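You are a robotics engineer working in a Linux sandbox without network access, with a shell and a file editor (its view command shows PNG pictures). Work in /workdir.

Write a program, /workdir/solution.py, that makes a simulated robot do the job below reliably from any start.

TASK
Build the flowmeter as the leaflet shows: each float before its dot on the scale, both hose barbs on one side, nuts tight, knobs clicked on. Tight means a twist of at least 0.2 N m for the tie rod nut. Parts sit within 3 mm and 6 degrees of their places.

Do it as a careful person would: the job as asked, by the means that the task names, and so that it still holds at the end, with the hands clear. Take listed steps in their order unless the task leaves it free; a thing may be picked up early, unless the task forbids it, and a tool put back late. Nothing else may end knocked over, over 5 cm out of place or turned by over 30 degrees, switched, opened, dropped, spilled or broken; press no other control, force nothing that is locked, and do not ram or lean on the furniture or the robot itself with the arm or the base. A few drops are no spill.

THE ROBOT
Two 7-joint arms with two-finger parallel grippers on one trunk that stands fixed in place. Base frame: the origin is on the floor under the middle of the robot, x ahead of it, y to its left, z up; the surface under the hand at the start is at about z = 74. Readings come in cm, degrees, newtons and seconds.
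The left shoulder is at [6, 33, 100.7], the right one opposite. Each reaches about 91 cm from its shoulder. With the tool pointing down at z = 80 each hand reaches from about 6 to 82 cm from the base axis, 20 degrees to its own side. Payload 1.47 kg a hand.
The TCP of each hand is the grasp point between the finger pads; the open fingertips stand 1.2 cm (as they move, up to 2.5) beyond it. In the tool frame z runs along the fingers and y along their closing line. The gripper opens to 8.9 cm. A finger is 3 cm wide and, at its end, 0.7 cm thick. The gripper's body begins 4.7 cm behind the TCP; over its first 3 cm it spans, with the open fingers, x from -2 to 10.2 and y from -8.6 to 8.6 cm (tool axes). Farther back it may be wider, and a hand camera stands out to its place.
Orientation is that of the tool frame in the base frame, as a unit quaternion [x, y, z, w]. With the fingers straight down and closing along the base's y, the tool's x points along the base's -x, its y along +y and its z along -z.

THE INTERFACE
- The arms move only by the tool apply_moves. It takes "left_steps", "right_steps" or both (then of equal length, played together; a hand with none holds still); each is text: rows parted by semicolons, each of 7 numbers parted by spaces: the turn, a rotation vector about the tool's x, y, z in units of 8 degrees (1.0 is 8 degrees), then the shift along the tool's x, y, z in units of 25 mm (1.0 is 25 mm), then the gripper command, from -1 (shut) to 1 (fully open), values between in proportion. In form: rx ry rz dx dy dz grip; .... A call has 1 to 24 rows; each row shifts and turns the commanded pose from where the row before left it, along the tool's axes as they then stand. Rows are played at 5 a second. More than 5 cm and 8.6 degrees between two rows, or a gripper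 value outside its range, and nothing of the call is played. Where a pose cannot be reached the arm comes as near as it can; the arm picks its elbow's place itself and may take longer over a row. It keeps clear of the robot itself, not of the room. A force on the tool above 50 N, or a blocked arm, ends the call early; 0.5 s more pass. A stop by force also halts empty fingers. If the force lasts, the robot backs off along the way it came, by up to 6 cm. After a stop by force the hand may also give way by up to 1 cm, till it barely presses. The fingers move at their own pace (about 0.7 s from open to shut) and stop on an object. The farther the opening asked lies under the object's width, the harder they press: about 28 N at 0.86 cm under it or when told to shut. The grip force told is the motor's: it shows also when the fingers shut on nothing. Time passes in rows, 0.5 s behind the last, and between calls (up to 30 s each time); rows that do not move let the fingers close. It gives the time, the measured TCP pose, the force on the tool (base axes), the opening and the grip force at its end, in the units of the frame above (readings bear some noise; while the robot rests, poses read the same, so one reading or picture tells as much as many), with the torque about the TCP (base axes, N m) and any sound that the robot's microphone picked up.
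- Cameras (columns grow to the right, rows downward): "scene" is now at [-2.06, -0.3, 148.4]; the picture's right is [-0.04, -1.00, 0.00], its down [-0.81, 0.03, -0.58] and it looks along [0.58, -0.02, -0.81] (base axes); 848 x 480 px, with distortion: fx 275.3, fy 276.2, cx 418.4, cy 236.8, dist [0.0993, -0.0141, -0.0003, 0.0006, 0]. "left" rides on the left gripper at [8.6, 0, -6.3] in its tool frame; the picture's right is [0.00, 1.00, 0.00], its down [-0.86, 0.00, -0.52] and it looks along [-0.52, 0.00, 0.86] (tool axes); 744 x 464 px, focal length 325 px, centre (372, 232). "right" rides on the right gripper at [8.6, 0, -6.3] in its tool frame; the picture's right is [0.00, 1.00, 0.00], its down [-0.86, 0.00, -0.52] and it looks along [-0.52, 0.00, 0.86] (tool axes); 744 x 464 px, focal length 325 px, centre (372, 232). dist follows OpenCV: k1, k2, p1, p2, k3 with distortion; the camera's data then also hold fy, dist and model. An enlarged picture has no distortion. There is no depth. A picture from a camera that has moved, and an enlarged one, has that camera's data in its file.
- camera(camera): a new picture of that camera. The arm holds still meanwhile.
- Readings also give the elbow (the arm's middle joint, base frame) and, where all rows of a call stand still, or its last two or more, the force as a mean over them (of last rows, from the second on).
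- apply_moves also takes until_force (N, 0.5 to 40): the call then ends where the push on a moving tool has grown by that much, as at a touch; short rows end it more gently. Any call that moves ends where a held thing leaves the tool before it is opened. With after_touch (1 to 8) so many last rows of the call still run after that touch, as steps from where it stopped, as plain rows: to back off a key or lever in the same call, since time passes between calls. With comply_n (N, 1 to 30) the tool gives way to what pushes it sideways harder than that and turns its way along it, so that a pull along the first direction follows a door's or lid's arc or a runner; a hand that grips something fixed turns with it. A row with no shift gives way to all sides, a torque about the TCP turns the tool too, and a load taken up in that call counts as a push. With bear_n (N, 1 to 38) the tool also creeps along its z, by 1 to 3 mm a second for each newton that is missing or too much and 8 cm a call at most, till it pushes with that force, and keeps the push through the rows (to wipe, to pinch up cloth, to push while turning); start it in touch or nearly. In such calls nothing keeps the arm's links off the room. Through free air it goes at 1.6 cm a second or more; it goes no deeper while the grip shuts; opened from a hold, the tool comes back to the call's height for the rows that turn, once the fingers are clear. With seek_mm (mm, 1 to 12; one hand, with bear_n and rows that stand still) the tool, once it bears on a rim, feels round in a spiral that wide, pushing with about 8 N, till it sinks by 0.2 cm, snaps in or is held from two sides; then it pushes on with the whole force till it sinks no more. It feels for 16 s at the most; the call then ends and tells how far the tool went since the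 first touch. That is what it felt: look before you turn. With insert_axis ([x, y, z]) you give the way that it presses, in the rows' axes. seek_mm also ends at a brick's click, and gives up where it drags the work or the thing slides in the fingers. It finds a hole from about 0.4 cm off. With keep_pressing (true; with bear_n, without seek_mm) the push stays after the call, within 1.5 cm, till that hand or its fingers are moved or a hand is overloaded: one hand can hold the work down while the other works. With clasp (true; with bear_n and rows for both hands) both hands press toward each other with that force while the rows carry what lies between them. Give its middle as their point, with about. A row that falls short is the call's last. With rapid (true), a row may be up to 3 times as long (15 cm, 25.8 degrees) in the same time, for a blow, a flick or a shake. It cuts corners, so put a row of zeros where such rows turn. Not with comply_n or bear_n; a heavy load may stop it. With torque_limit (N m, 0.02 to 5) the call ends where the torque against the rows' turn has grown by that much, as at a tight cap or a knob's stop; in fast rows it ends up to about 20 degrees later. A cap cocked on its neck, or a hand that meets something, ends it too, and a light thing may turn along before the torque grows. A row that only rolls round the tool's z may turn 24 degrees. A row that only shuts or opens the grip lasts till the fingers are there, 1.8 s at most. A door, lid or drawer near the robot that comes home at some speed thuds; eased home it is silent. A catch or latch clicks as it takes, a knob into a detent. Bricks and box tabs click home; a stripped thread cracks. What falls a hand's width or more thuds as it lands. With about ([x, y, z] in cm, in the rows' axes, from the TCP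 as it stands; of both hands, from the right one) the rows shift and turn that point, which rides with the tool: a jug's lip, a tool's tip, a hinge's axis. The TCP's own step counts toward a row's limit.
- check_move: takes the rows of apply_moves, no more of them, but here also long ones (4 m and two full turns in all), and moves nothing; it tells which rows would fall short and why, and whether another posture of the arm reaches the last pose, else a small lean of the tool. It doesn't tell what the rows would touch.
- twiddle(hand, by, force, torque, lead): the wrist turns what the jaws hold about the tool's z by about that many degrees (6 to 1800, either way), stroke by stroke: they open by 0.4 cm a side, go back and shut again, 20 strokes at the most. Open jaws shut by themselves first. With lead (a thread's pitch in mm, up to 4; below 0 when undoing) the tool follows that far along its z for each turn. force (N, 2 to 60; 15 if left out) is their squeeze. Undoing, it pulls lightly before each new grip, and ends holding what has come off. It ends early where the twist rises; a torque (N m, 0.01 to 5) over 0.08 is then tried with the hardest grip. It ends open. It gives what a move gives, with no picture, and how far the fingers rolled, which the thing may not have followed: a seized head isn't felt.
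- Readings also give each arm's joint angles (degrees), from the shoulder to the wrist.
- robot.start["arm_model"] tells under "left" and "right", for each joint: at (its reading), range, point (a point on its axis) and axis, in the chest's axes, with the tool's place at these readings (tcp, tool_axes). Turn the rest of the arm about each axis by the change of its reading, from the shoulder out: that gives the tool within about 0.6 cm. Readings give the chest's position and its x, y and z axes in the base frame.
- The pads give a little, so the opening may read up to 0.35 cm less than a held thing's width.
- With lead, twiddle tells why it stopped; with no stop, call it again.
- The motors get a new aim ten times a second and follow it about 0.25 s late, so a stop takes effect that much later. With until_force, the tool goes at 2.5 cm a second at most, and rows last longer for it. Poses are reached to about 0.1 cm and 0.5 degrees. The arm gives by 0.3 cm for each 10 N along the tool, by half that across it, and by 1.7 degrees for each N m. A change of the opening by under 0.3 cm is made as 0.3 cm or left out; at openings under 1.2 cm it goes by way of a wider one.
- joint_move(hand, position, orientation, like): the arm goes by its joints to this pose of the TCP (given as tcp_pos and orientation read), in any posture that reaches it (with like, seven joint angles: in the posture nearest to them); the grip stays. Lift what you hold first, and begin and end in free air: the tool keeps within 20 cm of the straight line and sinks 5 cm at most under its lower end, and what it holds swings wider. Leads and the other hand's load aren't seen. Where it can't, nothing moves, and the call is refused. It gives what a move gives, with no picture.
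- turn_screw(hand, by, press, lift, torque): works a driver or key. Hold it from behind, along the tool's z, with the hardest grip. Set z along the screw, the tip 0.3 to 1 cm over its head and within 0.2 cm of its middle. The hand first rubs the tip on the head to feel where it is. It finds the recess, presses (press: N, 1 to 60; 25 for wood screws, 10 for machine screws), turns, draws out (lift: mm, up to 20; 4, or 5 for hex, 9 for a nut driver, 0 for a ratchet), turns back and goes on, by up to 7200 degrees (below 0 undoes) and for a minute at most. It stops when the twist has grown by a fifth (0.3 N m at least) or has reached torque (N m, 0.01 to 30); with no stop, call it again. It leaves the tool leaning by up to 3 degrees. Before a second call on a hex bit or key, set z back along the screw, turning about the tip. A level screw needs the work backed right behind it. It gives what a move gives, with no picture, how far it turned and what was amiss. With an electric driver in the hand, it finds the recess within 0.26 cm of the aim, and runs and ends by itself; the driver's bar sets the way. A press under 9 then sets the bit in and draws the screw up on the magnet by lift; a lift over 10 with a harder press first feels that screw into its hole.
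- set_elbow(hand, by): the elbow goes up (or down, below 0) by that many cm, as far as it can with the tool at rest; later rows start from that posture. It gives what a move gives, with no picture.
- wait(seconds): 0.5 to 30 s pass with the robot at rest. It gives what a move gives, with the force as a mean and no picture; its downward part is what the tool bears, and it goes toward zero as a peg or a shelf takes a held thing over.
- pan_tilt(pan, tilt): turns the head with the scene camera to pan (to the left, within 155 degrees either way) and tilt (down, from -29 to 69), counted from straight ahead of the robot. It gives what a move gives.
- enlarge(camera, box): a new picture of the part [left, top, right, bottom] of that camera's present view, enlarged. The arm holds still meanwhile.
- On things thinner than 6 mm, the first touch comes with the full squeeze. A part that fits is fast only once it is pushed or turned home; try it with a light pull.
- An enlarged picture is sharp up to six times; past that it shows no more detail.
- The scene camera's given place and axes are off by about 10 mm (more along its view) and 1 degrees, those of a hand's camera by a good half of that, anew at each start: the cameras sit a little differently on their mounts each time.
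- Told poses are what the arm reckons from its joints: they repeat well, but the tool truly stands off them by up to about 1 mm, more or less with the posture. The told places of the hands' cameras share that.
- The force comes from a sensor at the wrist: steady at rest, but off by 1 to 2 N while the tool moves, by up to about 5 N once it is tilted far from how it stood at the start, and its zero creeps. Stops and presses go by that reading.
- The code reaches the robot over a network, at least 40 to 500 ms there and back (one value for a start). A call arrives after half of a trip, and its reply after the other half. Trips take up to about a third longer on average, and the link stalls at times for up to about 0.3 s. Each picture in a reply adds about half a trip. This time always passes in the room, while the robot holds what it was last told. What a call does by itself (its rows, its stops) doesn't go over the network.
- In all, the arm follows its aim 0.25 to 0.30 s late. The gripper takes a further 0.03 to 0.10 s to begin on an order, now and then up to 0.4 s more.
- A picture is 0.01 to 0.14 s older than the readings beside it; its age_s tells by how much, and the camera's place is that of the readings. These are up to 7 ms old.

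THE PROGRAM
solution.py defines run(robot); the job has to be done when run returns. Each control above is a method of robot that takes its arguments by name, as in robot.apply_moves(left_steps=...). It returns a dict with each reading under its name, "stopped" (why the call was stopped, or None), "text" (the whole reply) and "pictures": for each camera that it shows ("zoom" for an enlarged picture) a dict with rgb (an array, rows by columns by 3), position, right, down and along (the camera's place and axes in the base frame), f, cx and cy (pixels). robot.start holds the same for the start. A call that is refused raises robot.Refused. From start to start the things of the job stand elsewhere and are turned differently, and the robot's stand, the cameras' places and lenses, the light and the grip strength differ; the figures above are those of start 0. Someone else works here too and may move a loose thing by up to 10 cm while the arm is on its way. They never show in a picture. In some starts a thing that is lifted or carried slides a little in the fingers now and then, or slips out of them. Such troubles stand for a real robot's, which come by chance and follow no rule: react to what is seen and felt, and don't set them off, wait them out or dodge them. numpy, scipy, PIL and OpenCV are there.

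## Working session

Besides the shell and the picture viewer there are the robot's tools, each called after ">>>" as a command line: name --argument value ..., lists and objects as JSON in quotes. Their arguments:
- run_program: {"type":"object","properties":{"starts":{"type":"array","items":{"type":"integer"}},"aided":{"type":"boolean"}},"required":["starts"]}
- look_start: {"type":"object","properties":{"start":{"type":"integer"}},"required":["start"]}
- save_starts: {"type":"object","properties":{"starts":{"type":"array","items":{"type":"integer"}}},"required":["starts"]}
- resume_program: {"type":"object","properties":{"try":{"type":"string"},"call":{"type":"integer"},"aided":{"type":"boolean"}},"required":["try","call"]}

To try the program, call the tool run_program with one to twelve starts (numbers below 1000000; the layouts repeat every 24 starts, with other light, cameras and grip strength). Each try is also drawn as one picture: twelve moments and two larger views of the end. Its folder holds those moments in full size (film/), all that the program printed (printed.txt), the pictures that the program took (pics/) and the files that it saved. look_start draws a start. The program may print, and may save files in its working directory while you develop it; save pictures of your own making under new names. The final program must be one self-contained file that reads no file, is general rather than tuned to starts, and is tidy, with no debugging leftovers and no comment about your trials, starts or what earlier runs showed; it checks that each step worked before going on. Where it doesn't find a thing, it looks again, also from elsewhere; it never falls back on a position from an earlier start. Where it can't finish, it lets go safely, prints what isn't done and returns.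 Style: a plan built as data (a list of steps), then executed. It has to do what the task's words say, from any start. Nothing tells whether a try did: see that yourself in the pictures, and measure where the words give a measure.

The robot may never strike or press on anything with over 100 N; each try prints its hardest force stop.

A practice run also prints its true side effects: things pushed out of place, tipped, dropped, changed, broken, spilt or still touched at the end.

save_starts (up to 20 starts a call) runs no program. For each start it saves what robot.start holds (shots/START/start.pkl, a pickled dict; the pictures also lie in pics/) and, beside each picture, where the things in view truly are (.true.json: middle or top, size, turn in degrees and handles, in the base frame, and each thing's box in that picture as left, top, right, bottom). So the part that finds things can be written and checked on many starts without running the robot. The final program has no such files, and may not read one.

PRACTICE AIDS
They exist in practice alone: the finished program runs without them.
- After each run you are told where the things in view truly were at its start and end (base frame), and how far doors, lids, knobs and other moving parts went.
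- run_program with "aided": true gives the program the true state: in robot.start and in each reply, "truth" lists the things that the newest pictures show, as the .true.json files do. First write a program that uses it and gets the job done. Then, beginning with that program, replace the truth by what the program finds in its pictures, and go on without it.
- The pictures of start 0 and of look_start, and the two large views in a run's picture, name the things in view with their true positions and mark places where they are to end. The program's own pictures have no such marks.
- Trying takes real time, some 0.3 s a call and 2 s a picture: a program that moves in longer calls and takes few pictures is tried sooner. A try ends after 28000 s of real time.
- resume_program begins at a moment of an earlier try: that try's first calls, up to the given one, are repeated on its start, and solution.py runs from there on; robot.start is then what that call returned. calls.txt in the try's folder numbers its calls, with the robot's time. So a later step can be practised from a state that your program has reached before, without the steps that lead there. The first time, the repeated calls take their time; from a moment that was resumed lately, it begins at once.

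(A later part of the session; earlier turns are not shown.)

```bash
cd /workdir; cat src/09_skills.py
```

```text
# ---------------------------------------------------------------- taking, placing and fastening

SEARCH = ((0, 0), (0.12, 0), (-0.12, 0), (0, 0.12), (0, -0.12), (0.24, 0), (-0.24, 0))
NUT_PITCH_MM, NUT_TORQUE_NM = 1.25, 0.3
PLATE_TILT, PLATE_PLAY = 8.0, 1.3
KNOB_PRESS = 34.0


class Handler(Cell):
    """Takes things up and puts them down. Whatever goes wrong raises Setback."""

    def fetch(self, things, *planners):
        """Takes one of the things after a close look, by the first planner that finds a transfer. Gives that."""
        def choose(things):
            for planner in planners:
                if transfers := list(filter(None, map(planner, things))):
                    return min(transfers, key=lambda transfer: transfer.cost)
            if kind.round or things[0].fallen:
                self.drag_out(things[0])
            raise Setback(f"there was no way to take the {kind.name} as it lay")

        kind, shunned = things[0].kind, len(self.planner.shunned)
        transfer = choose(things)
        for _ in range(4):
            arm, self.watch = transfer.arm, transfer.thing.middle
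            self.planner.shunned.append(transfer.pick)
            self.travel(arm, shift(z=LOOK_HEIGHT) @ transfer.pick, kind.opening)
            thing = self.inspect(arm, transfer.thing)
            del self.planner.shunned[shunned:]
            if thing.kind is not kind:
                raise Setback(f"what seemed a {kind.name} is a {thing.kind.name}")
            transfer = choose([thing])
            log("plan", transfer)  # DEV
            distance, angle = apart(arm.aim, shift(z=LOOK_HEIGHT) @ transfer.pick)
            if transfer.arm is arm and distance < 2.5 and angle < 17:
                self.grasp(transfer)
                return transfer
        raise Setback(f"no hold on the {kind.name} is settled on")

    def drag(self, thing, stroke):
        """Bears on a thing with the fingertips and drags it. It has then to be found anew."""
        arm = stroke.arm
        log("drag", thing.kind.name, arm.side, stroke.opening, stroke.start, stroke.motions[-1] @ stroke.start)  # DEV
        self.planner.shunned.append(stroke.start)
        self.travel(arm, shift(z=2.5) @ stroke.start, stroke.opening)
        thing.pose = stroke.motions[-1] @ thing.pose
        self.bench.forget(thing)
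        self.watch = thing.middle
        if arm.feel(shift(z=-0.8) @ stroke.start, 3, 0.2):
            arm.play(arm.rows_along([motion @ arm.aim for motion in stroke.motions], 0.3),
                     bear_n=3 if thing.kind.round else 6)
            arm.aim, arm.opening = arm.pose, arm.opening + 0.5
        arm.back_off()

    def drag_out(self, thing):
        """Rolls the block upright, or drags a part that cannot be taken toward open ground."""
        thing.lost = True
        on_its_side = thing.kind is BLOCK and stance_of(thing.pose)
        stroke = on_its_side and self.planner.rolling(thing) or self.planner.dragging(thing)
        if not stroke:
            raise Setback(f"there is no way to get at the {thing.kind.name}")
        self.drag(thing, stroke)

    def move_aside(self, thing, toward, ground):
        """Takes a thing off the ground that is to be kept free."""
        transfer = self.fetch([thing], partial(self.planner.clearing, toward=toward, keep_out=ground))
        self.set_down(transfer.arm, transfer.goal)

    def slide_out(self, plate, goal):
        """Slides a plate that lies flat to the table's edge, stroke by stroke, until its top stands over."""
        plate.pose = laid(plate, spot_of(plate))
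        brink = self.planner.brink(plate, goal)
        edge = self.bench.edge_at(brink[:3, 3])
        view = self.look_at(self.planner.nearest_arm(edge[:3, 3]), carry(edge, 6 * Z), lambda ways: ways @ edge[:3, 0] < 0)
        self.bench.note_small(view)
        brink = frame(self.bench.note_rim(view.behind(placed(self.bench.things)), edge) * edge[:3, 0]) @ brink
        log("brink", brink, edge)  # DEV
        for _ in range(12):
            if max(np.divide(apart(spot_of(plate), brink), (0.7, 7))) < 1:
                return
            way = self.planner.slide_way(plate, brink)
            ground = carry(way[::3], SQUARE).reshape(-1, 3)
            swept = Relief(carry(way[::3], 0.75 * SQUARE + Z).reshape(-1, 3), 0.9)
            if things := [thing for thing in self.bench.things if not thing.on and thing.kind in (*SMALL, BLOCK)
                          and swept.at(carry(thing.pose, thing.kind.shape.cloud)).max() > TABLE]:
                self.move_aside(things[0], plate.middle, ground)
                continue
            stroke = self.planner.sliding(plate, way)
            if not stroke:
                self.drag_out(plate)
                break
            self.drag(plate, stroke)
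            self.travel(stroke.arm, shift(z=8) @ stroke.arm.aim)
            view = stroke.arm.look().behind(placed(self.bench.near(plate.middle)))
            view.picture.heed_chill()
            found = fit([view], SLAB, plate.pose, (2.5, 2.5, 0, 0, 0, 15), pivot=spot_of(plate))
            log("slid", found, inverse(spot_of(plate)) @ spot_of(replace(plate, pose=found.pose)), told(self, plate.kind))  # DEV
            if found.support < 0.5:
                break
            plate = self.bench.add_fallen(plate.kind, found.pose)
        raise Setback(f"the {plate.kind.name} has not come to the table's edge")

    def close_on(self, arm, pose, kind, vias=()):
        """Comes to a pose, straight down or through the vias, and shuts the fingers on a thing of that kind."""
        self.planner.shunned.append(pose)
        opening, vias = arm.opening, vias or [shift(z=arm.perch - pose[2, 3] - 1) @ pose]
        arm.follow(vias[:1], step=1.5)
        if any(arm.feel(via, 6, 0.4) for via in (*vias[1:], pose)):
            raise Setback(f"the fingers met something on their way to the {kind.name}")
        arm.settle(pose, fingertip(kind.width) * Z)
        arm.grip(0.0)
        log("grip", kind.name, arm.width, arm.read("gripper_force"), arm.read("force"))  # DEV
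        if not arm.holds(kind):
            arm.grip(opening)
            raise Setback(f"the fingers did not close on the {kind.name}")

    def grasp(self, transfer):
        arm, kind, vias = transfer.arm, transfer.thing.kind, ()
        if kind in PLATES and transfer.thing.fallen:
            arm.opening, vias = scoop(transfer.thing, transfer.pick)
        elif self.planner.space(transfer.thing).at_work(transfer.pick, kind.opening) < 0.4:
            arm.grip(kind.release)
        if kind is not TUBE or transfer.thing.fallen:
            self.bench.forget(transfer.thing)
        self.close_on(arm, transfer.pick, kind, vias)
        origin = (inverse(arm.pose) @ transfer.pick @ transfer.hold)[:3, 3] * (1, 0, 1)
        arm.load, arm.tries = Thing(kind, frame(origin, transfer.hold[:3, :3])), 0
        self.bench.forget(transfer.thing)
        stopped = arm.feel(shift(z=LOOK_HEIGHT if transfer.thing.on else 2.0) @ arm.aim, 15, 0.5)
        self.check_load(arm)
        if stopped:
            self.let_go(arm).on = transfer.thing.on
            raise Setback(f"the {kind.name} does not come away")

    def check_load(self, arm):
        if not arm.holds(arm.load.kind):
            raise Setback(f"the {arm.load.kind.name} has slipped out of the fingers")

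    def measure_hold(self, arm, views):
        """Finds how the load sits in the fingers, where it may have slid down. A rubber cup is squashed there."""
        kind, rigid = arm.load.kind, arm.pose @ arm.load.pose
        squash = np.diag([1, (arm.width + 0.03) / (2 * CUP.shape.high[1]), 1, 1]) if kind is CUP else np.eye(4)
        views = [view.behind(placed(thing for thing in self.bench.things if thing.kind is BASE or thing.seat))
                 for view in views]
        pivot = frame(carry(arm.pose, (fingertip(kind.width) - 0.7) * Z), rigid[:3, :3])

        def search(sunk, along, up, angle, tries):
            found = fit(views, kind.shape, shift(z=-sunk) @ rigid @ squash, (along, 0, up, 0, angle, 0),
                        (0, 0.05, 0, 0.7, 0, 0.3 * (not kind.round)), pivot, tries)
            log("hold", kind.name, found, inverse(rigid @ squash) @ found.pose)  # DEV
            return found

        best = prefer(search(0, 0.3, 0.3, 4, 3), search(0.5, 0.6, 1.0, 8, 6), 0.03)
        if best.support < 0.65:
            best = prefer(best, search(0, 1.0, 1.2, 20, 6), 0.03)
        if best.support < 0.35:
            raise Setback(f"the {kind.name} does not show in the fingers")
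        arm.load.pose = inverse(arm.pose) @ best.pose @ inverse(squash)

    def find_mouth(self, base, seat, view):
        """Where the mouth of the cup or tube at a seat is."""
        taker = next(thing for thing in self.bench.riders(base)
                     if thing.kind is seat.into and thing.seat and thing.seat.place[0] == seat.place[0])
        found = fit([view.behind(self.neighbours(taker))], taker.kind.shape, taker.pose, (0.3, 0.3, 0, 0, 0, 0))
        log("mouth", taker.kind.name, found, inverse(taker.pose) @ found.pose)  # DEV
        if found.support < 0.35:
            raise Setback(f"the {taker.kind.name} does not show in its place")
        return carry(found.pose, taker.kind.shape.high[2] * Z)

    def take_aim(self, arm, goal, target):
        """Holds the load just above its target and measures both. Gives the target as corrected."""
        kind, across = arm.load.kind, target[:3, 1]
        aside = 4.0 * (kind is BLOCK and goal.seat is not None)
        sideways = aside * across * np.sign(across @ (arm.chain.shoulder - target[:3, 3]))
        self.travel(arm, frame(sideways + goal.hover * Z) @ target @ inverse(arm.load.pose))
        self.check_load(arm)
        near_end = 0 if kind.round else (kind.shape.high[0] - 1) * np.sign(arm.load.pose[0, 0])
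        views = [arm.look(), arm.look(carry(arm.pose @ arm.load.pose, near_end * X) - sideways / 2, 7 + aside)]
        if kind not in PLATES:
            self.measure_hold(arm, views)
        if goal.seat:
            base, views = self.bench.one(BASE), [view.behind(arm.held()) for view in views]
            on_base = inverse(base.pose) @ target
            self.refit(base, views)
            target = base.pose @ on_base
            if goal.seat.into in (CUP, TUBE):
                target[:2, 3] = self.find_mouth(base, goal.seat, views[1])[:2]
        return target

    def lead_in(self, arm, goal, target):
        """Starts a plate in its slot, corner first, however it has slid or swung in the fingers. Tells if it did.

        The corner feels for the deck beside the slot, dips into the slot and feels for its end. That tells how the
        plate hangs, so that it can be turned level.
        """
        plate = arm.load
        end = np.sign(carry(inverse(plate.pose), fingertip(0) * Z)[0])
        to_corner = shift(end * plate.kind.shape.high[0])
        slot_end = target @ shift(z=goal.entry) @ to_corner

        def corner():
            return (inverse(slot_end) @ arm.pose @ plate.pose @ to_corner)[:3, 3]

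        def hold_corner(aside, height):
            tilted = slot_end @ shift(-end * PLATE_PLAY, aside, height) @ turn(Y, end * PLATE_TILT)
            arm.settle(tilted @ inverse(plate.pose @ to_corner), (plate.pose @ to_corner)[:3, 3])

        hold_corner(0.55 * np.sign(goal.seat.place[1]), 1.8)
        if not arm.feel(shift(z=-3.0) @ arm.aim, 3, 0.13):
            raise Setback(f"the {plate.kind.name} does not touch the base where it should")
        log("  square", corner(), arm.read("force"))  # DEV
        plate.pose = inverse(arm.pose) @ shift(z=-corner()[2]) @ arm.pose @ plate.pose
        arm.rise(0.5)
        hold_corner(0, 0.4)
        if arm.feel(shift(z=-0.9) @ arm.aim, 3, 0.12):
            log("  lead-in stopped", corner())  # DEV
            return False
        if not arm.feel(frame(2.2 * PLATE_PLAY * end * slot_end[:3, 0]) @ arm.aim, 2.5, 0.12):
            log("  lead-in found no end", corner())  # DEV
            return False
        log("  lead-in", corner(), end, arm.read("force"), arm.read("moment"))  # DEV
        beyond, _, depth = corner()
        swung = np.degrees((beyond - 0.1 * end) / plate.kind.shape.high[2])
        pivot = slot_end @ shift(z=depth)
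        if arm.feel(pivot @ turn(Y, -end * PLATE_TILT - swung) @ inverse(pivot) @ arm.aim, 4, 0.15):
            log("  levelling stopped", corner())  # DEV
            return False
        plate.pose = inverse(arm.pose) @ shift(z=pivot[2, 3] - (arm.pose @ plate.pose)[2, 3]) @ arm.pose @ plate.pose
        return True

    def insert(self, arm, goal, target):
        """Feels the load down to the target, giving way where it wedges. Tells whether it got there."""
        tool = target @ inverse(arm.load.pose)
        if np.linalg.norm((tool - arm.aim)[:2, 3]) > 0.6:
            arm.follow([shift(z=goal.hover) @ tool], step=1.5)
        at_rest = arm.read("force")
        if arm.load.kind not in PLATES or not goal.seat:
            arm.settle(shift(z=goal.entry + 0.45) @ tool, arm.load.pose[:3, 3])
        elif not self.lead_in(arm, goal, target):
            return False
        tip = arm.load.pose[:3, 3]
        height = carry(arm.pose, tip)[2] - target[2, 3]
        for _ in range(4):
            arm.feel(shift(z=-height - 0.3 * goal.firm) @ arm.aim, goal.push, 0.12)
            self.check_load(arm)
            height, push = carry(arm.pose, tip)[2] - target[2, 3], (arm.read("force") - at_rest) * (1, 1, 0)
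            log("  felt", carry(arm.pose, tip) - target[:3, 3], arm.read("force") - at_rest)  # DEV
            if height < goal.slack or height > goal.entry - 0.3 or np.linalg.norm(push) < 1:
                break
            arm.play([frame(0.07 * unit(push)) @ arm.aim])
        return height < goal.slack

    def deliver(self, arm, goal):
        """Lowers the load into its place at a goal, and keeps hold of it. Gives the pose that it was aimed at."""
        place = self.planner.placing(arm, goal)
        if place is None:
            raise Setback(f"there is no way to bring the {arm.load.kind.name} to its place")
        self.planner.shunned.append(place)
        target, self.watch = place @ arm.load.pose, place[:3, 3]
        for along, across in SEARCH:
            target = self.take_aim(arm, goal, target)
            if self.insert(arm, goal, frame(along * np.cross(place[:3, 1], Z) + across * place[:3, 1]) @ target):
                return target
            arm.back_off()
        raise Setback(f"the {arm.load.kind.name} does not go in")

    def let_go(self, arm):
        """Opens the fingers and lifts them clear. Gives the thing as it is thought to stand."""
        thing = Thing(arm.load.kind, arm.pose @ arm.load.pose)
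        arm.load = None
        self.bench.things.append(thing)
        arm.grip(thing.kind.release)
        arm.rise(3.0)
        return thing

    def set_down(self, arm, halt):
        self.deliver(arm, halt)
        thing = self.let_go(arm)
        thing.pose = shift(z=TABLE - carry(thing.pose, thing.kind.shape.cloud)[:, 2].min()) @ thing.pose

    def put_away(self, arm):
        """Sets the load down on a free spot, the way up that it is held."""
        held = Thing(arm.load.kind, arm.pose @ arm.load.pose)
        upright = frame(rotation=arm.load.pose[:3, :3])
        for halt in self.planner.halts(held, stance_of(FINGERS_DOWN @ upright), [arm]):
            if self.planner.placing(arm, halt) is not None:
                return self.set_down(arm, halt)
        raise Setback(f"there is no room to put down the {held.kind.name}")

    def recover(self):
        """Gets the hands clear after a setback, and looks for whatever has gone missing."""
        slipped = None
        for arm in self.arms:
            if arm.load and not arm.holds(arm.load.kind):
                self.bench.last[arm.load.kind] = arm.pose @ arm.load.pose
                slipped, arm.load, self.watch = arm.load.kind, None, arm.pose[:3, 3]
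            arm.back_off()
        for kind in STOCK:
            if kind is slipped or not (self.accounted_for(kind) or kind in self.missed):
                if not self.search(kind):
                    self.missed.add(kind)
        for arm in self.carriers():
            if arm.tries != 1 and arm.load.kind not in PLATES:
                self.put_away(arm)

    def give_up(self):
        """Frees the hands and parks them, as far as that can be done."""
        for arm in self.arms:
            with suppress(Setback):
                arm.back_off()
                if arm.load and arm.holds(arm.load.kind):
                    self.put_away(arm)
            with suppress(Setback):
                if arm.load:
                    arm.feel(shift(z=TABLE - arm.aim[2, 3]) @ arm.aim, 3, 0.4)
                    self.let_go(arm)
                self.park(arm)


class Builder(Handler):
    """The skills that the plan's steps name. Each one checks its work and raises Setback if it has failed."""

    def look_round(self):
        """Calibrates the hands' cameras and finds the things of the job."""
        views = [arm.calibrate() for arm in self.arms if arm.mount is MOUNT]
        self.survey(lambda _: all(map(self.accounted_for, STOCK)) and self.bench.dots, views=views)
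        self.need(BASE)

    def draw_near(self):
        """Draws the base within easy reach by its tie rods, first moving aside whatever is in the way."""
        for _ in range(14):
            base, = self.need(BASE)
            course = self.planner.course(base)
            if course is None:
                break
            if course.in_the_way:
                self.move_aside(course.in_the_way[0], base.middle, course.ground)
            else:
                self.tow(base, course)

    def tow(self, base, course):
        arm, rod, on_base, self.watch = course.arm, course.rod * X, inverse(base.pose) @ course.grip, base.middle
        log("tow", course.rod, course.bearing, course.length, arm.side, lean_of(course.grip))  # DEV
        self.travel(arm, shift(z=ROD_LOOK_HEIGHT) @ course.grip, ROD.opening)
        self.refit(base, [arm.look()])
        self.close_on(arm, base.pose @ on_base, ROD)
        start = arm.pose
        way = carry(base.pose @ tow(course.rod, course.bearing, course.length), rod) - carry(base.pose, rod)
        try:
            stopped = arm.feel(frame(way) @ arm.aim, 25, 0.45)
        finally:
            self.bench.move(base, base.pose @ tow(course.rod, course.bearing, apart(start, arm.pose)[0]))
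            arm.grip(ROD.release)
        arm.back_off()
        self.refit(base, [arm.look()], (0.8, 0.8, 0, 0, 0, 20), base.pose @ frame(rod))
        if stopped:
            raise Setback("the base met something on its way")

    def place(self, seat):
        """Puts a part into its seat, fetching it unless a hand still holds it. Gives the arm and the part's aim."""
        for _ in range(5):
            base, = self.need(BASE)
            goal = seat_goal(seat, base.pose)
            for arm in self.carriers():
                arm.tries += 1
                return arm, self.deliver(arm, goal)
            things = self.need(seat.kind)
            if lies_flat(things[0]) and not self.planner.transfer(things[0], goal):
                self.slide_out(things[0], goal)
                continue
            transfer = self.fetch([thing for thing in things if thing.on is base] or things,
                                  partial(self.planner.transfer, goal=goal), partial(self.planner.detour, goal=goal))
            if transfer.goal is not goal:
                self.set_down(transfer.arm, transfer.goal)
        raise Setback(f"the {seat.kind.name} does not come to stand as it should")

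    def book(self, thing, seat):
        """Notes a part as built in."""
        base = self.bench.one(BASE)
        spin = heading_of(base.pose[:3, :3].T @ thing.pose[:3, 0]) if thing.kind.round else 0
        thing.pose, thing.on, thing.seat, thing.fallen = base.pose @ flat(*seat.place, spin), base, seat, False

    def sight_part(self, arm, thing):
        """Looks for a part at its seat. Tells whether it is in it, and gives its pose if it shows elsewhere nearby."""
        kind, seated = thing.kind, thing.pose
        middle = carry(seated, (kind.shape.middle if kind in FLOATS else kind.shape.high)[2] * Z)
        view = arm.look(middle, 7) if kind.round else arm.look()
        if kind in FLOATS:
            share = (view.lookup(view.picture.classify(1.5), carry(seated, kind.shape.cloud)) == kind.colour).mean()
            log("float", share)  # DEV
            return share > 0.2, None
        view, yaw = view.behind(self.neighbours(thing)), 0.5 * (not kind.round)
        best = fit([view], kind.shape, seated, (0.15, 0.15, 0.15, 0, 0, 0), (0, 0, 0, 1.5, 1.5, yaw), seated)
        log("verify", kind.name, best, inverse(seated) @ best.pose)  # DEV
        if best.support < 0.7:
            best = prefer(best, fit([view], kind.shape, seated @ shift(z=0.7), (0.6, 0.6, 0.8, 6, 6, 0),
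                                    (0, 0, 0, 0, 0, yaw), seated, 5), 0.15)
            log("wide", kind.name, best, inverse(seated) @ best.pose)  # DEV
        if best.support < 0.55:
            return False, None
        distance, angle = apart(seated, best.pose)
        return distance < 0.35 and angle < 5, best.pose

    def check_seat(self, thing):
        """As sight_part, but from other sides too if need be."""
        (base,), seat, found = self.need(BASE), thing.seat, None
        arm = min(self.arms, key=lambda arm: np.linalg.norm(arm.pose[:3, 3] - thing.middle))
        top = carry(base.pose, (*seat.place[:2], max(seat.mouth, seat.place[2] + thing.kind.shape.high[2])))
        facing = (lambda ways: np.abs(ways @ base.pose[:3, 1]) > 0.33) if thing.kind in PLATES else None
        for look in range(3):
            if look or facing or np.linalg.norm(arm.pose[:3, 3] - top) > 9:
                self.refit(base, [self.look_at(arm, top, facing)])
            sits, pose = self.sight_part(arm, thing)
            if sits:
                return True, pose
            found = found if pose is None else pose
        return False, found

    def confirm(self, seat):
        """Checks that a part sits in its seat. If not, it counts as loose again."""
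        thing = self.bench.occupant(seat)
        sits, pose = self.check_seat(thing)
        if sits:
            return
        if pose is not None:
            thing.pose, thing.seat = pose, None
            raise Setback(f"the {thing.kind.name} does not sit right")
        self.bench.forget(thing)
        found = self.search(thing.kind, limit=4)
        if found is None:
            print(f"The {thing.kind.name} was felt to go in, but it does not show clearly.")
            self.bench.things.append(thing)
        elif np.linalg.norm(found.middle - thing.middle) < 0.35 and angle_between(found.pose[:3, 2], Z) < 5:
            self.book(found, seat)
        else:
            raise Setback(f"the {thing.kind.name} has fallen off")

    def install(self, seat):
        arm, _ = self.place(seat)
        self.book(self.let_go(arm), seat)

    def drop_float(self, seat):
        """Installs the float that has the colour of the scale's dot behind that tube."""
        if not self.survey(lambda _: self.bench.dots, self.need(SCALE)[0].middle):
            raise Setback("the dots on the scale cannot be read")
        seat = replace(seat, kind=self.bench.dots[seat.place[0]])
        if not self.accounted_for(seat.kind):
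            fallen_in = Thing(seat.kind, np.eye(4))
            self.book(fallen_in, seat)
            if self.check_seat(fallen_in)[0]:
                self.bench.things.append(fallen_in)
                return
        self.install(seat)

    def screw_on(self, seat):
        """Starts a nut on its rod, centres the hand on the rod, and turns until the twist has risen."""
        arm, target = self.place(seat)
        nut, arm.load, stopped = arm.load, None, None
        log("nut hold", nut.pose)  # DEV
        for angle in (240, 1440, 1440, 1440, 1440, 1440):
            stopped = self.link.call("twiddle", hand=arm.side, by=angle, force=20, torque=NUT_TORQUE_NM,
                                     lead=NUT_PITCH_MM)["stopped"]
            arm.aim, arm.opening = arm.pose, arm.width
            log("twiddle", extra(self.link.readings), (arm.pose @ nut.pose - target)[:3, 3], arm.pose[:2, 3] - target[:2, 3])  # DEV
            if stopped or (arm.pose @ nut.pose)[2, 3] < target[2, 3] - seat.drop - 0.5:
                break
            arm.follow([flat(*target[:2, 3], arm.aim[2, 3], heading_of(arm.aim[:3, 0])) @ turn(X, 180)])
        arm.load = nut
        thing = self.let_go(arm)
        if "twist" not in (stopped or ""):
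            self.bench.forget(thing)
            raise Setback("the nut has not become tight")
        self.book(thing, seat)

    def click_on(self, seat):
        """Sets a knob on its stem and presses it with the shut fingers until it is heard to snap on."""
        self.link.sounds = ""
        arm, target = self.place(seat)
        thing = self.let_go(arm)
        thing.on = self.bench.one(BASE)
        on_top = frame(carry(target, KNOB.shape.high[2] * Z), arm.aim[:3, :3]) @ shift(z=-fingertip(0))
        arm.grip(0.0)
        arm.follow([shift(z=0.8) @ on_top], step=1.0)
        at_rest = arm.read("force")
        arm.feel(shift(z=-1.2) @ on_top, 6, 0.12)
        for _ in range(14):
            push = arm.read("force") - at_rest
            log("press", self.link.sounds, arm.pose[:3, 3] - on_top[:3, 3], push)  # DEV
            if self.link.clicked() or push[2] > KNOB_PRESS or arm.play([shift(*0.03 * push[:2], -0.3) @ arm.aim]):
                break
        arm.follow([shift(z=2.0) @ on_top], step=1.0)
        arm.grip(KNOB.release)
        if not self.link.clicked():
            raise Setback("the knob has not clicked on")
        self.book(thing, seat)

    def stand_back(self):
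        for arm in self.arms:
            self.park(arm)
```

```bash
cd /workdir; cat src/07_arm.py src/08_cell.py src/10_plan.py
```

```text
# ---------------------------------------------------------------- the arms

class Link:
    """The robot's controls, its latest readings and the sounds that it has heard."""

    def __init__(self, robot):
        self.robot, self.readings, self.sounds = robot, dict(robot.start), ""

    def call(self, control, **arguments):
        try:
            reply = getattr(self.robot, control)(**arguments)
        except self.robot.Refused as refusal:
            raise Setback(f"{control} was refused: {refusal}") from refusal
        self.readings.update(reply)
        self.sounds += str(reply.get("heard", ""))
        return reply

    @property
    def time(self):
        return self.readings["time_s"]

    def clicked(self):
        return "snap" in self.sounds or "click" in self.sounds


class Arm:
    """One arm with its gripper and camera."""

    def __init__(self, link, side):
        self.link, self.side = link, side
        start = link.readings
        self.chain = Chain(start["arm_model"][side],
                           frame(start["chest position"], np.transpose(start["chest axes"])))
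        self.mount, self.table, self.lens = MOUNT, None, None
        self.aim, self.opening = self.pose, FULL_OPENING  # what it was last told
        self.load = None   # the thing in the fingers, posed in the tool frame
        self.tries = 0     # how often the load has been taken to a seat
        self.perch = None  # the height from which the hand went down to work
        self.parked = False

    def read(self, name):
        return np.array(self.link.readings[f"{self.side}_{name}"], float)

    @property
    def pose(self):
        return frame(self.read("tcp_pos"), Rotation.from_quat(self.read("orientation")).as_matrix())

    @property
    def posture(self):
        return self.read("joint angles")

    @property
    def width(self):
        return float(self.read("width"))

    def holds(self, kind):
        """Whether the fingers have stopped on a thing of that kind's width."""
        return kind.width - min(0.35, kind.width / 2) < self.width < kind.width + 0.25

    def play(self, targets, **options):
        """Moves by one row to each target. Tells why it was stopped, if it was."""
        for first in range(0, len(targets), 24):
            rows = []
            for target in targets[first:first + 24]:
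                change, self.aim = inverse(self.aim) @ target, target
                row = *rotation_vector(change) / 8, *change[:3, 3] / 2.5, 2 * self.opening / FULL_OPENING - 1
                rows.append(" ".join(f"{number:.6f}" for number in row))
            try:
                stopped = self.link.call("apply_moves", **{f"{self.side}_steps": ";".join(rows)}, **options)["stopped"]
            except Setback:
                self.aim = self.pose
                raise
            if stopped:
                self.aim = self.pose
                return stopped
        return None

    def rows_along(self, poses, step):
        """Evenly spaced targets from the present aim through the poses."""
        poses = [self.aim, *poses]
        marks = np.cumsum([0] + [max(np.divide(apart(a, b), (step, 8))) + 1e-9 for a, b in zip(poses, poses[1:])])
        places = np.interp(spaced(0, marks[-1], 1)[1:], marks, np.arange(len(poses)))
        return [between(poses[k], poses[k + 1], place - k)
                for place, k in zip(places, np.minimum(places.astype(int), len(poses) - 2))]

    def follow(self, *legs, step=4.5):
        """Moves through free air along legs of poses, with a short halt at each corner."""
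        start, targets = self.aim, []
        for leg in legs:
            if len(leg) > 1 or max(np.divide(apart(self.aim, leg[0]), (0.05, 0.3))) > 1:
                targets += [self.aim] * bool(targets) + self.rows_along(leg, step)
                self.aim = targets[-1]
        self.aim = start
        stopped = self.play(targets)
        distance, angle = apart(self.aim, self.pose)
        self.aim = self.pose
        if stopped or distance > 0.7 or angle > 3:
            raise Setback(f"the {self.side} hand did not arrive: {stopped or 'it fell short'}")

    def rise(self, height):
        self.follow([shift(z=height) @ self.aim], step=0.6)

    def back_off(self):
        """Lifts the hand straight up to where it came down from."""
        perch, self.perch = self.perch, None
        if perch and perch > self.aim[2, 3]:
            self.rise(perch - self.aim[2, 3])

    def settle(self, goal, point):
        """Goes to a pose, and trims what is left of the error at a point that rides with the tool."""
        self.follow([goal], step=1.5)
        for _ in range(3):
            error = carry(goal, point) - carry(self.pose, point)
            if np.linalg.norm(error[:2]) < 0.055:
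                break
            self.play([shift(*error[:2]) @ self.aim])

    def feel(self, goal, force, step):
        """Moves until the push on the tool has grown by that force. Tells whether it did."""
        return bool(self.play(self.rows_along([goal], step), until_force=force))

    def grip(self, opening):
        self.opening = opening
        self.play([self.aim])

    def raise_elbow(self):
        """Brings the elbow back up if it has wandered to a side."""
        if abs(self.posture[2]) > 30:
            self.link.call("set_elbow", hand=self.side, by=25)
            self.aim = self.pose

    def camera_at(self, pose):
        return Camera(pose @ self.mount, *self.lens)

    def snap(self, point=None, span=None):
        """A picture: the whole of the camera's view, or enlarged to show span cm around a point."""
        if point is None:
            picture = Picture(self.link.call("camera", camera=self.side)["pictures"][self.side], self.table)
            self.table, self.lens = picture.table, (picture.f, picture.centre, picture.size)
            return picture
        camera = self.camera_at(self.pose)
        half = camera.size * np.clip(span * camera.scale(point) / camera.size[1], 1 / 6, 1) / 2
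        middle = np.clip(camera.project(point), half, camera.size - half)
        box = [int(round(edge)) for edge in (*(middle - half), *(middle + half))]
        return Picture(self.link.call("enlarge", camera=self.side, box=box)["pictures"]["zoom"], self.table)

    def look(self, point=None, span=None):
        """A new view, with the fingers in its way."""
        picture = self.snap(point, span)
        return View(picture, self.pose @ self.mount, [(fingers(round(self.width, 2)), self.pose)])

    def held(self):
        """The load as a list of (shape, pose) pairs."""
        return [(self.load.kind.shape, self.pose @ self.load.pose)] if self.load else []

    def calibrate(self):
        """Finds how the camera sits on the hand from the look of the fingers. Gives a wide view, taken first."""
        wide, pose, width = self.snap(), self.pose, self.width
        self.mount, _ = calibrate([(wide, width)])
        for opening in (3.5, 2.5, 4.5):
            self.grip(opening)
            close = self.snap(carry(self.pose, 1.2 * Z), 5.5)
            self.mount, support = calibrate([(wide, width), (close, self.width)])
            if support > 0.6:
                return View(wide, pose @ self.mount, [(fingers(width), pose)])
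        self.mount = MOUNT
        raise Setback(f"the {self.side} camera does not show the fingers clearly")


# ---------------------------------------------------------------- moving about, and looking for things

HIGH = TABLE + 32
NEARBY = spaced(-2, 2, 0.2)


class Cell:
    """The two arms at the bench. One of them works while the other is parked."""

    def __init__(self, robot):
        self.link = Link(robot)
        self.arms = [Arm(self.link, side) for side in ("left", "right")]
        self.bench = Bench()
        self.planner = Planner(self.bench, self.arms)
        self.ahead = robot.start["head pan, tilt"][0]
        self.watch = None  # where the latest work was done
        self.missed = set()  # the kinds of which one has been searched for in vain

    def carriers(self):
        return [arm for arm in self.arms if arm.load]

    def travel(self, arm, goal, opening=None):
        """Takes a hand to a pose by a free way, once the other one is parked. An empty one gets that opening."""
        for other in self.arms:
            if other is not arm:
                self.park(other)
        arm.parked, arm.perch = False, None
        self.move_over(arm, goal, arm.opening if arm.load or opening is None else opening)
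        arm.perch = goal[2, 3]

    def move_over(self, arm, goal, opening):
        space = self.planner.space()
        distance, angle = apart(arm.aim, goal)
        widest = arm.load.kind.width if arm.load else max(opening, arm.opening)
        if distance < 2.5 and angle < 9 and space.under_way(goal, widest, arm.load) > 0.3:
            arm.opening = opening
            arm.follow([goal], step=1.5)
            return
        arm.raise_elbow()
        legs = arm.load and low_route(space, arm, goal) or plan_route(space, arm, goal, widest)
        log("route", len(legs[1]), [round(leg[-1][2, 3] - TABLE, 1) for leg in legs]) if arm.load else None  # DEV
        arm.opening = opening
        arm.follow(*legs, step=2.0 if arm.load else 4.5)

    def park(self, arm):
        if not arm.parked:
            bearing = self.ahead + 80 * np.sign(arm.chain.shoulder[1])
            spot = flat(*arm.chain.shoulder[:2], HIGH, bearing) @ shift(42) @ turn(X, 180)
            self.move_over(arm, spot, arm.opening)
            arm.parked = True

    def viewpoints(self, arm):
        """Poses over the table from which the hand's camera looks down."""
        poses = np.array([flat(*arm.chain.shoulder[:2], height, bearing) @ shift(reach) @ turn(Y, -lean) @ turn(X, 180)
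                          for bearing, reach, lean, height in grid(range(-120, 121, 15), (28, 40, 52, 64), (10, 40),
                                                                   [HIGH])])
        poses = poses[self.bench.inland(poses[:, :3, 3] + 22 * unit(poses[:, :3, 0] * (1, 1, 0))) > 0]
        return poses[arm.chain.solve(poses)[1] < 1.5] if len(poses) else poses

    def survey(self, done, near=None, views=(), limit=7):
        """Looks at the table from one place after another, most of all near a point, until done(views) holds."""
        views, cells = list(views), GROUND.reshape(*GROUND_SHAPE, 3)[::4, ::4].reshape(-1, 3)
        for count in range(limit + 1):
            if views:
                self.bench.update(views)
            if (result := done(views)) or count == limit:
                return result
            reach = np.min([np.linalg.norm((cells - arm.chain.shoulder)[:, :2], axis=1) for arm in self.arms], axis=0)
            worth = (reach < 88) * np.clip(1 + self.bench.inland(cells) / 12, 0, 1)
            if near is not None:
                worth *= 0.01 + np.exp(-0.5 * (np.linalg.norm((cells - near)[:, :2], axis=1) / 12) ** 2)
            for view in views:
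                seen = view.lookup(view.colours, cells) * (view.scale(cells) > 5)
                worth *= np.select([seen == TAN, seen > 0], [0.05, 0.5], 1)
            options = []
            for arm in self.carriers() or self.arms:
                clear = ~arm.camera_at(np.eye(4)).silhouette([(fingers(1.5), np.eye(4))], 10)
                for pose in self.viewpoints(arm):
                    camera = arm.camera_at(pose)
                    gain = worth @ (camera.lookup(clear, cells) * np.clip(camera.scale(cells) - 5, 0, 3))
                    fresh = all(np.linalg.norm(camera.eye - view.eye) > 9 for view in views)
                    options.append((gain * fresh * (1 - 0.2 * arm.parked), arm, pose))
            _, arm, pose = max(options, key=lambda option: option[0], default=(0, None, None))
            if arm is None:
                raise Setback("the table is not in sight")
            self.travel(arm, pose, 1.5)
            views.append(arm.look().behind(arm.held()))

    def look_at(self, arm, point, suits=None):
        """A wide view from near a point, and from another side than the earlier ones."""
        self.planner.shunned.append(self.planner.lookout(arm, point, suits))
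        self.travel(arm, self.planner.shunned[-1], 2.5)
        return arm.look()

    def study(self, kind, view, point):
        """Measures from two more sides a fallen round part that a view shows toward a point. Gives it, or None."""
        arm, (colour, height), close = self.planner.nearest_arm(point), kind.beacon, []
        for reach in (height, 0):
            back, earlier = view.eye - point, view
            points = point + grid(NEARBY, NEARBY, spaced(-2.5, 2.5 + reach, 0.2)) @ [X, Y, back / back[2]]
            focus = np.maximum(points.mean(0), (-np.inf, -np.inf, TABLE + height))
            view = self.look_at(arm, focus, lambda ways: angle_between(ways, back) > 30)
            point = crossing([earlier, view], colour, self.bench.decoys(kind), points)
            if point is None:
                return None
            close.append(arm.look(point, 7 if kind.colour else 24))
        others = placed(thing for thing in self.bench.near(point) if thing.on or not thing.kind.colour)
        found = fit_fallen([view.behind(others) for view in close], kind, point)
        log("study", kind.name, found, carry(found.pose, kind.shape.middle), round(angle_between(found.pose[:3, 2], Z)), told(self, kind))  # DEV
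        return self.bench.add_fallen(kind, found.pose) if found.support > 0.6 else None

    def trace(self, kind):
        """Looks from side after side for a plate or the block around its last pose, until two fits agree."""
        last, views, before = self.bench.last[kind], [], None
        spot = np.append(carry(last, kind.shape.middle)[:2], TABLE + 18)
        arm = self.planner.nearest_arm(spot)
        for count in range(7):
            views.append(self.look_at(arm, spot, lambda ways: np.all(
                [angle_between(ways, back) > 30 for back in [-Z] + [view.eye - spot for view in views[-2:]]], axis=0)))
            if kind in PLATES:
                views[-1].picture.heed_chill()
            landmarks = placed(thing for thing in self.bench.near(spot - 15 * Z) if thing.kind in LARGE and not thing.lost)
            found = count > 1 and fit_tumbled(trued(views, arm.mount, landmarks)[-5:], kind, last, self.bench)
            log("trace", kind.name, found, found and carry(found.pose, kind.shape.middle), found and (round(angle_between(found.pose[:3, 2], Z)), round(heading_of(found.pose[:3, 0]))), told(self, kind)) if count > 1 else None  # DEV
            if found and found.support > 0.54:
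                if before and max(np.divide(apart(before.pose, found.pose), (0.6, 5))) < 1:
                    return self.bench.add_fallen(kind, found.pose)
                spot[:2], before = carry(found.pose, kind.shape.middle)[:2], found
        return None

    def search(self, kind, limit=7):
        """Looks for one more thing of a kind, first where the latest work was done. Gives it, or None."""
        if kind in (*PLATES, BLOCK) and not self.carriers():
            self.bench.forget(*(thing for thing in self.bench.things if thing.kind is kind and thing.fallen))
            with suppress(Setback):
                if kind in self.bench.last and not self.bench.one(kind) and (thing := self.trace(kind)):
                    return thing
        known, tried, near = self.bench.loose(kind), [], self.watch
        among_things = kind.round and near is not None and not self.carriers()

        def found(views):
            loose = self.bench.loose(kind)
            if len(loose) > len(known):
                return next(thing for thing in loose if thing not in known)
            points = self.bench.suspects(views[-1], kind) if among_things and views else []
            points = [point for point in points if all(np.linalg.norm(point - other) > 2.5 for other in tried)]
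            for point in sorted(points, key=lambda point: np.linalg.norm((point - near)[:2]))[:2]:
                tried.append(point)
                with suppress(Setback):
                    if thing := self.study(kind, views[-1], point):
                        return thing
            return None

        views = []
        if among_things:
            with suppress(Setback):
                views.append(self.look_at(self.planner.nearest_arm(near), np.append(near[:2], TABLE + 14)))
        return self.survey(found, near, views, limit)

    def accounted_for(self, kind):
        """Whether all things of a kind are known: loose, in a hand or built in."""
        return self.bench.count(kind) + sum(arm.load.kind is kind for arm in self.carriers()) >= STOCK[kind]

    def need(self, kind):
        """The loose things of a kind, searched for if none is known."""
        if not self.bench.loose(kind) and not self.search(kind):
            self.bench.forget(*(thing for thing in self.bench.things if thing.lost and thing.kind in (*SMALL, BLOCK)))
            raise Setback(f"no {kind.name} is to be found")
        return self.bench.loose(kind)

    def refit(self, thing, views, doubt=FLAT_DOUBT, pivot=None):
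        """Measures a large thing anew in close views. If they do not show it there, it counts as lost."""
        others = [other for other in self.bench.near(thing.middle) if thing not in (other, other.on)]
        views, shape = [view.behind(placed(others)) for view in views], self.bench.whole(thing)
        level = flat(*thing.pose[:2, 3], TABLE, heading_of(thing.pose[:3, 0]))
        found = prefer(*(fit(views, shape, guess, doubt, (0, 0, 0.15, 0.25, 0.25, 0), pivot, tries=2)
                         for guess in (level, thing.pose)), 0)
        log("refit", thing.kind.name, found, inverse(thing.pose) @ found.pose)  # DEV
        if found.support < 0.45 or found.tested < 100:
            thing.lost = True
            raise Setback(f"the {thing.kind.name} is not where it was")
        self.bench.move(thing, found.pose)

    def neighbours(self, thing):
        """What a thing stands on and what else stands there, as (shape, pose) pairs."""
        return placed(other for other in self.bench.things if other is not thing and thing.on in (other, other.on))

    def inspect(self, arm, thing):
        """Measures a thing from above before it is taken. Gives it as it is now known."""
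        kind = thing.kind
        if kind.colour and not thing.on and not thing.fallen:
            return self.identify(arm, thing)
        if kind in PLATES and thing.fallen:
            return thing
        wide = arm.look()
        if thing.on or not (kind.round or thing.fallen):
            self.refit(thing.on or thing, [wide])
        if kind.round or thing.fallen:
            others, top = self.neighbours(thing), carry(thing.pose, kind.zone[1] * Z)
            found = fit([wide.behind(others), arm.look(top, 6).behind(others)], kind.shape, thing.pose,
                        (0.5, 0.5, 0, 0, 0, 0), (0, 0, 0.05, 1.5, 1.5, 2 * thing.fallen), frame(thing.middle))
            log("inspect", kind.name, found, inverse(thing.pose) @ found.pose)  # DEV
            if found.support < 0.55:
                self.bench.forget(thing)
                raise Setback(f"the {kind.name} is not where it was")
            thing.pose = found.pose
        return thing

    def identify(self, arm, thing):
        """Tells which small part on the bare table is under the hand, and how it rests."""
        view, middle = arm.look(thing.middle, 11), thing.middle
        seen = [(other, hull) for other, hull in self.bench.note_small(view)
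                if other.kind.colour == thing.kind.colour and np.linalg.norm(other.middle - middle) < 4]
        if seen:
            other, hull = min(seen, key=lambda pair: np.linalg.norm(pair[0].middle - middle))
            kind, found = examine(view, other, hull)
            log("examine", kind and kind.name, found, found and found.pose, told(self, thing.kind))  # DEV
            if found and found.support > 0.65:
                other.kind, other.pose = kind, found.pose
                return other
        self.bench.forget(*self.bench.small_at(middle))
        if fallen := self.study(thing.kind, view, middle):
            return fallen
        self.bench.things.append(replace(thing, lost=True))
        raise Setback(f"the {thing.kind.name} is not where it was")


# ---------------------------------------------------------------- the plan

@dataclass
class Step:
    name: str
    skill: callable
    seat: Seat = None


ATTEMPTS, PATIENCE_S = 12, 1500
PLAN = [
    Step("look round", Builder.look_round),
    Step("base within reach", Builder.draw_near),
    *(Step(f"seal cup {n}", Builder.install, Seat(CUP, (x, 0, FLOOR), DECK, DECK, drop=0.35, firm=False))
      for n, x in enumerate(COLUMNS, 1)),
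    *(Step(f"flow tube {n}", Builder.install, Seat(TUBE, (x, 0, 2.6), 4.5, 4.5, into=CUP, lean=40))
      for n, x in enumerate(COLUMNS, 1)),
    *(Step(f"float {n}", Builder.drop_float, Seat(None, (x, 0, 5.2), 13.1, 13.1, 0.85, TUBE, 7.3, firm=False, push=5))
      for n, x in enumerate(COLUMNS, 1)),
    *(Step(f"float stop {n}", Builder.install, Seat(STOP, (x, 0, 12.4), 13.1, 13.1, 0.45, TUBE))
      for n, x in enumerate(COLUMNS, 1)),
    Step("tube guard", Builder.install, Seat(GUARD, (0, -SLOT, FLOOR), DECK, DECK, lean=50, push=4)),
    Step("scale plate", Builder.install, Seat(SCALE, (0, SLOT, FLOOR), DECK, DECK, lean=50, push=4)),
    Step("valve block", Builder.install, Seat(BLOCK, (0, 0, SHOULDER), ROD_TOP, SHOULDER, lean=40, push=6)),
    *(Step(f"nut {n}", Builder.screw_on, Seat(NUT, (x, 0, 15.7), ROD_TOP, ROD_TOP, drop=0.7, lean=1, push=4))
      for n, x in enumerate(RODS, 1)),
    *(Step(f"knob {n}", Builder.click_on, Seat(KNOB, (x, 0, 16.15), 17.1, 16.5, into=BLOCK, drop=0.35, lean=1))
      for n, x in enumerate(COLUMNS, 1)),
    Step("stand back", Builder.stand_back),
]


def carry_out(builder, step):
    """Does a step, and begins it anew after each setback. Tells whether it is done."""
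    builder.planner.shunned, builder.missed, begun = [], set(), builder.link.time
    mark(builder, step)  # DEV
    for attempt in range(ATTEMPTS):
        try:
            if attempt:
                builder.recover()
            if step.seat is None:
                step.skill(builder)
                return True
            if not builder.bench.occupant(step.seat):
                step.skill(builder, step.seat)
            builder.confirm(step.seat)
            return True
        except Setback as setback:
            print(f"{step.name}: {setback}")
            if attempt > 2 and builder.link.time > begun + PATIENCE_S:
                break
    return False


def run(robot):
    builder = Builder(robot)
    steps = begin(builder, PLAN)  # DEV
    for number, step in enumerate(steps):
        if not carry_out(builder, step):
            builder.give_up()
            print("Not done:", ", ".join(step.name for step in PLAN[number:]))
            return
    print("The flowmeter is built.")
```

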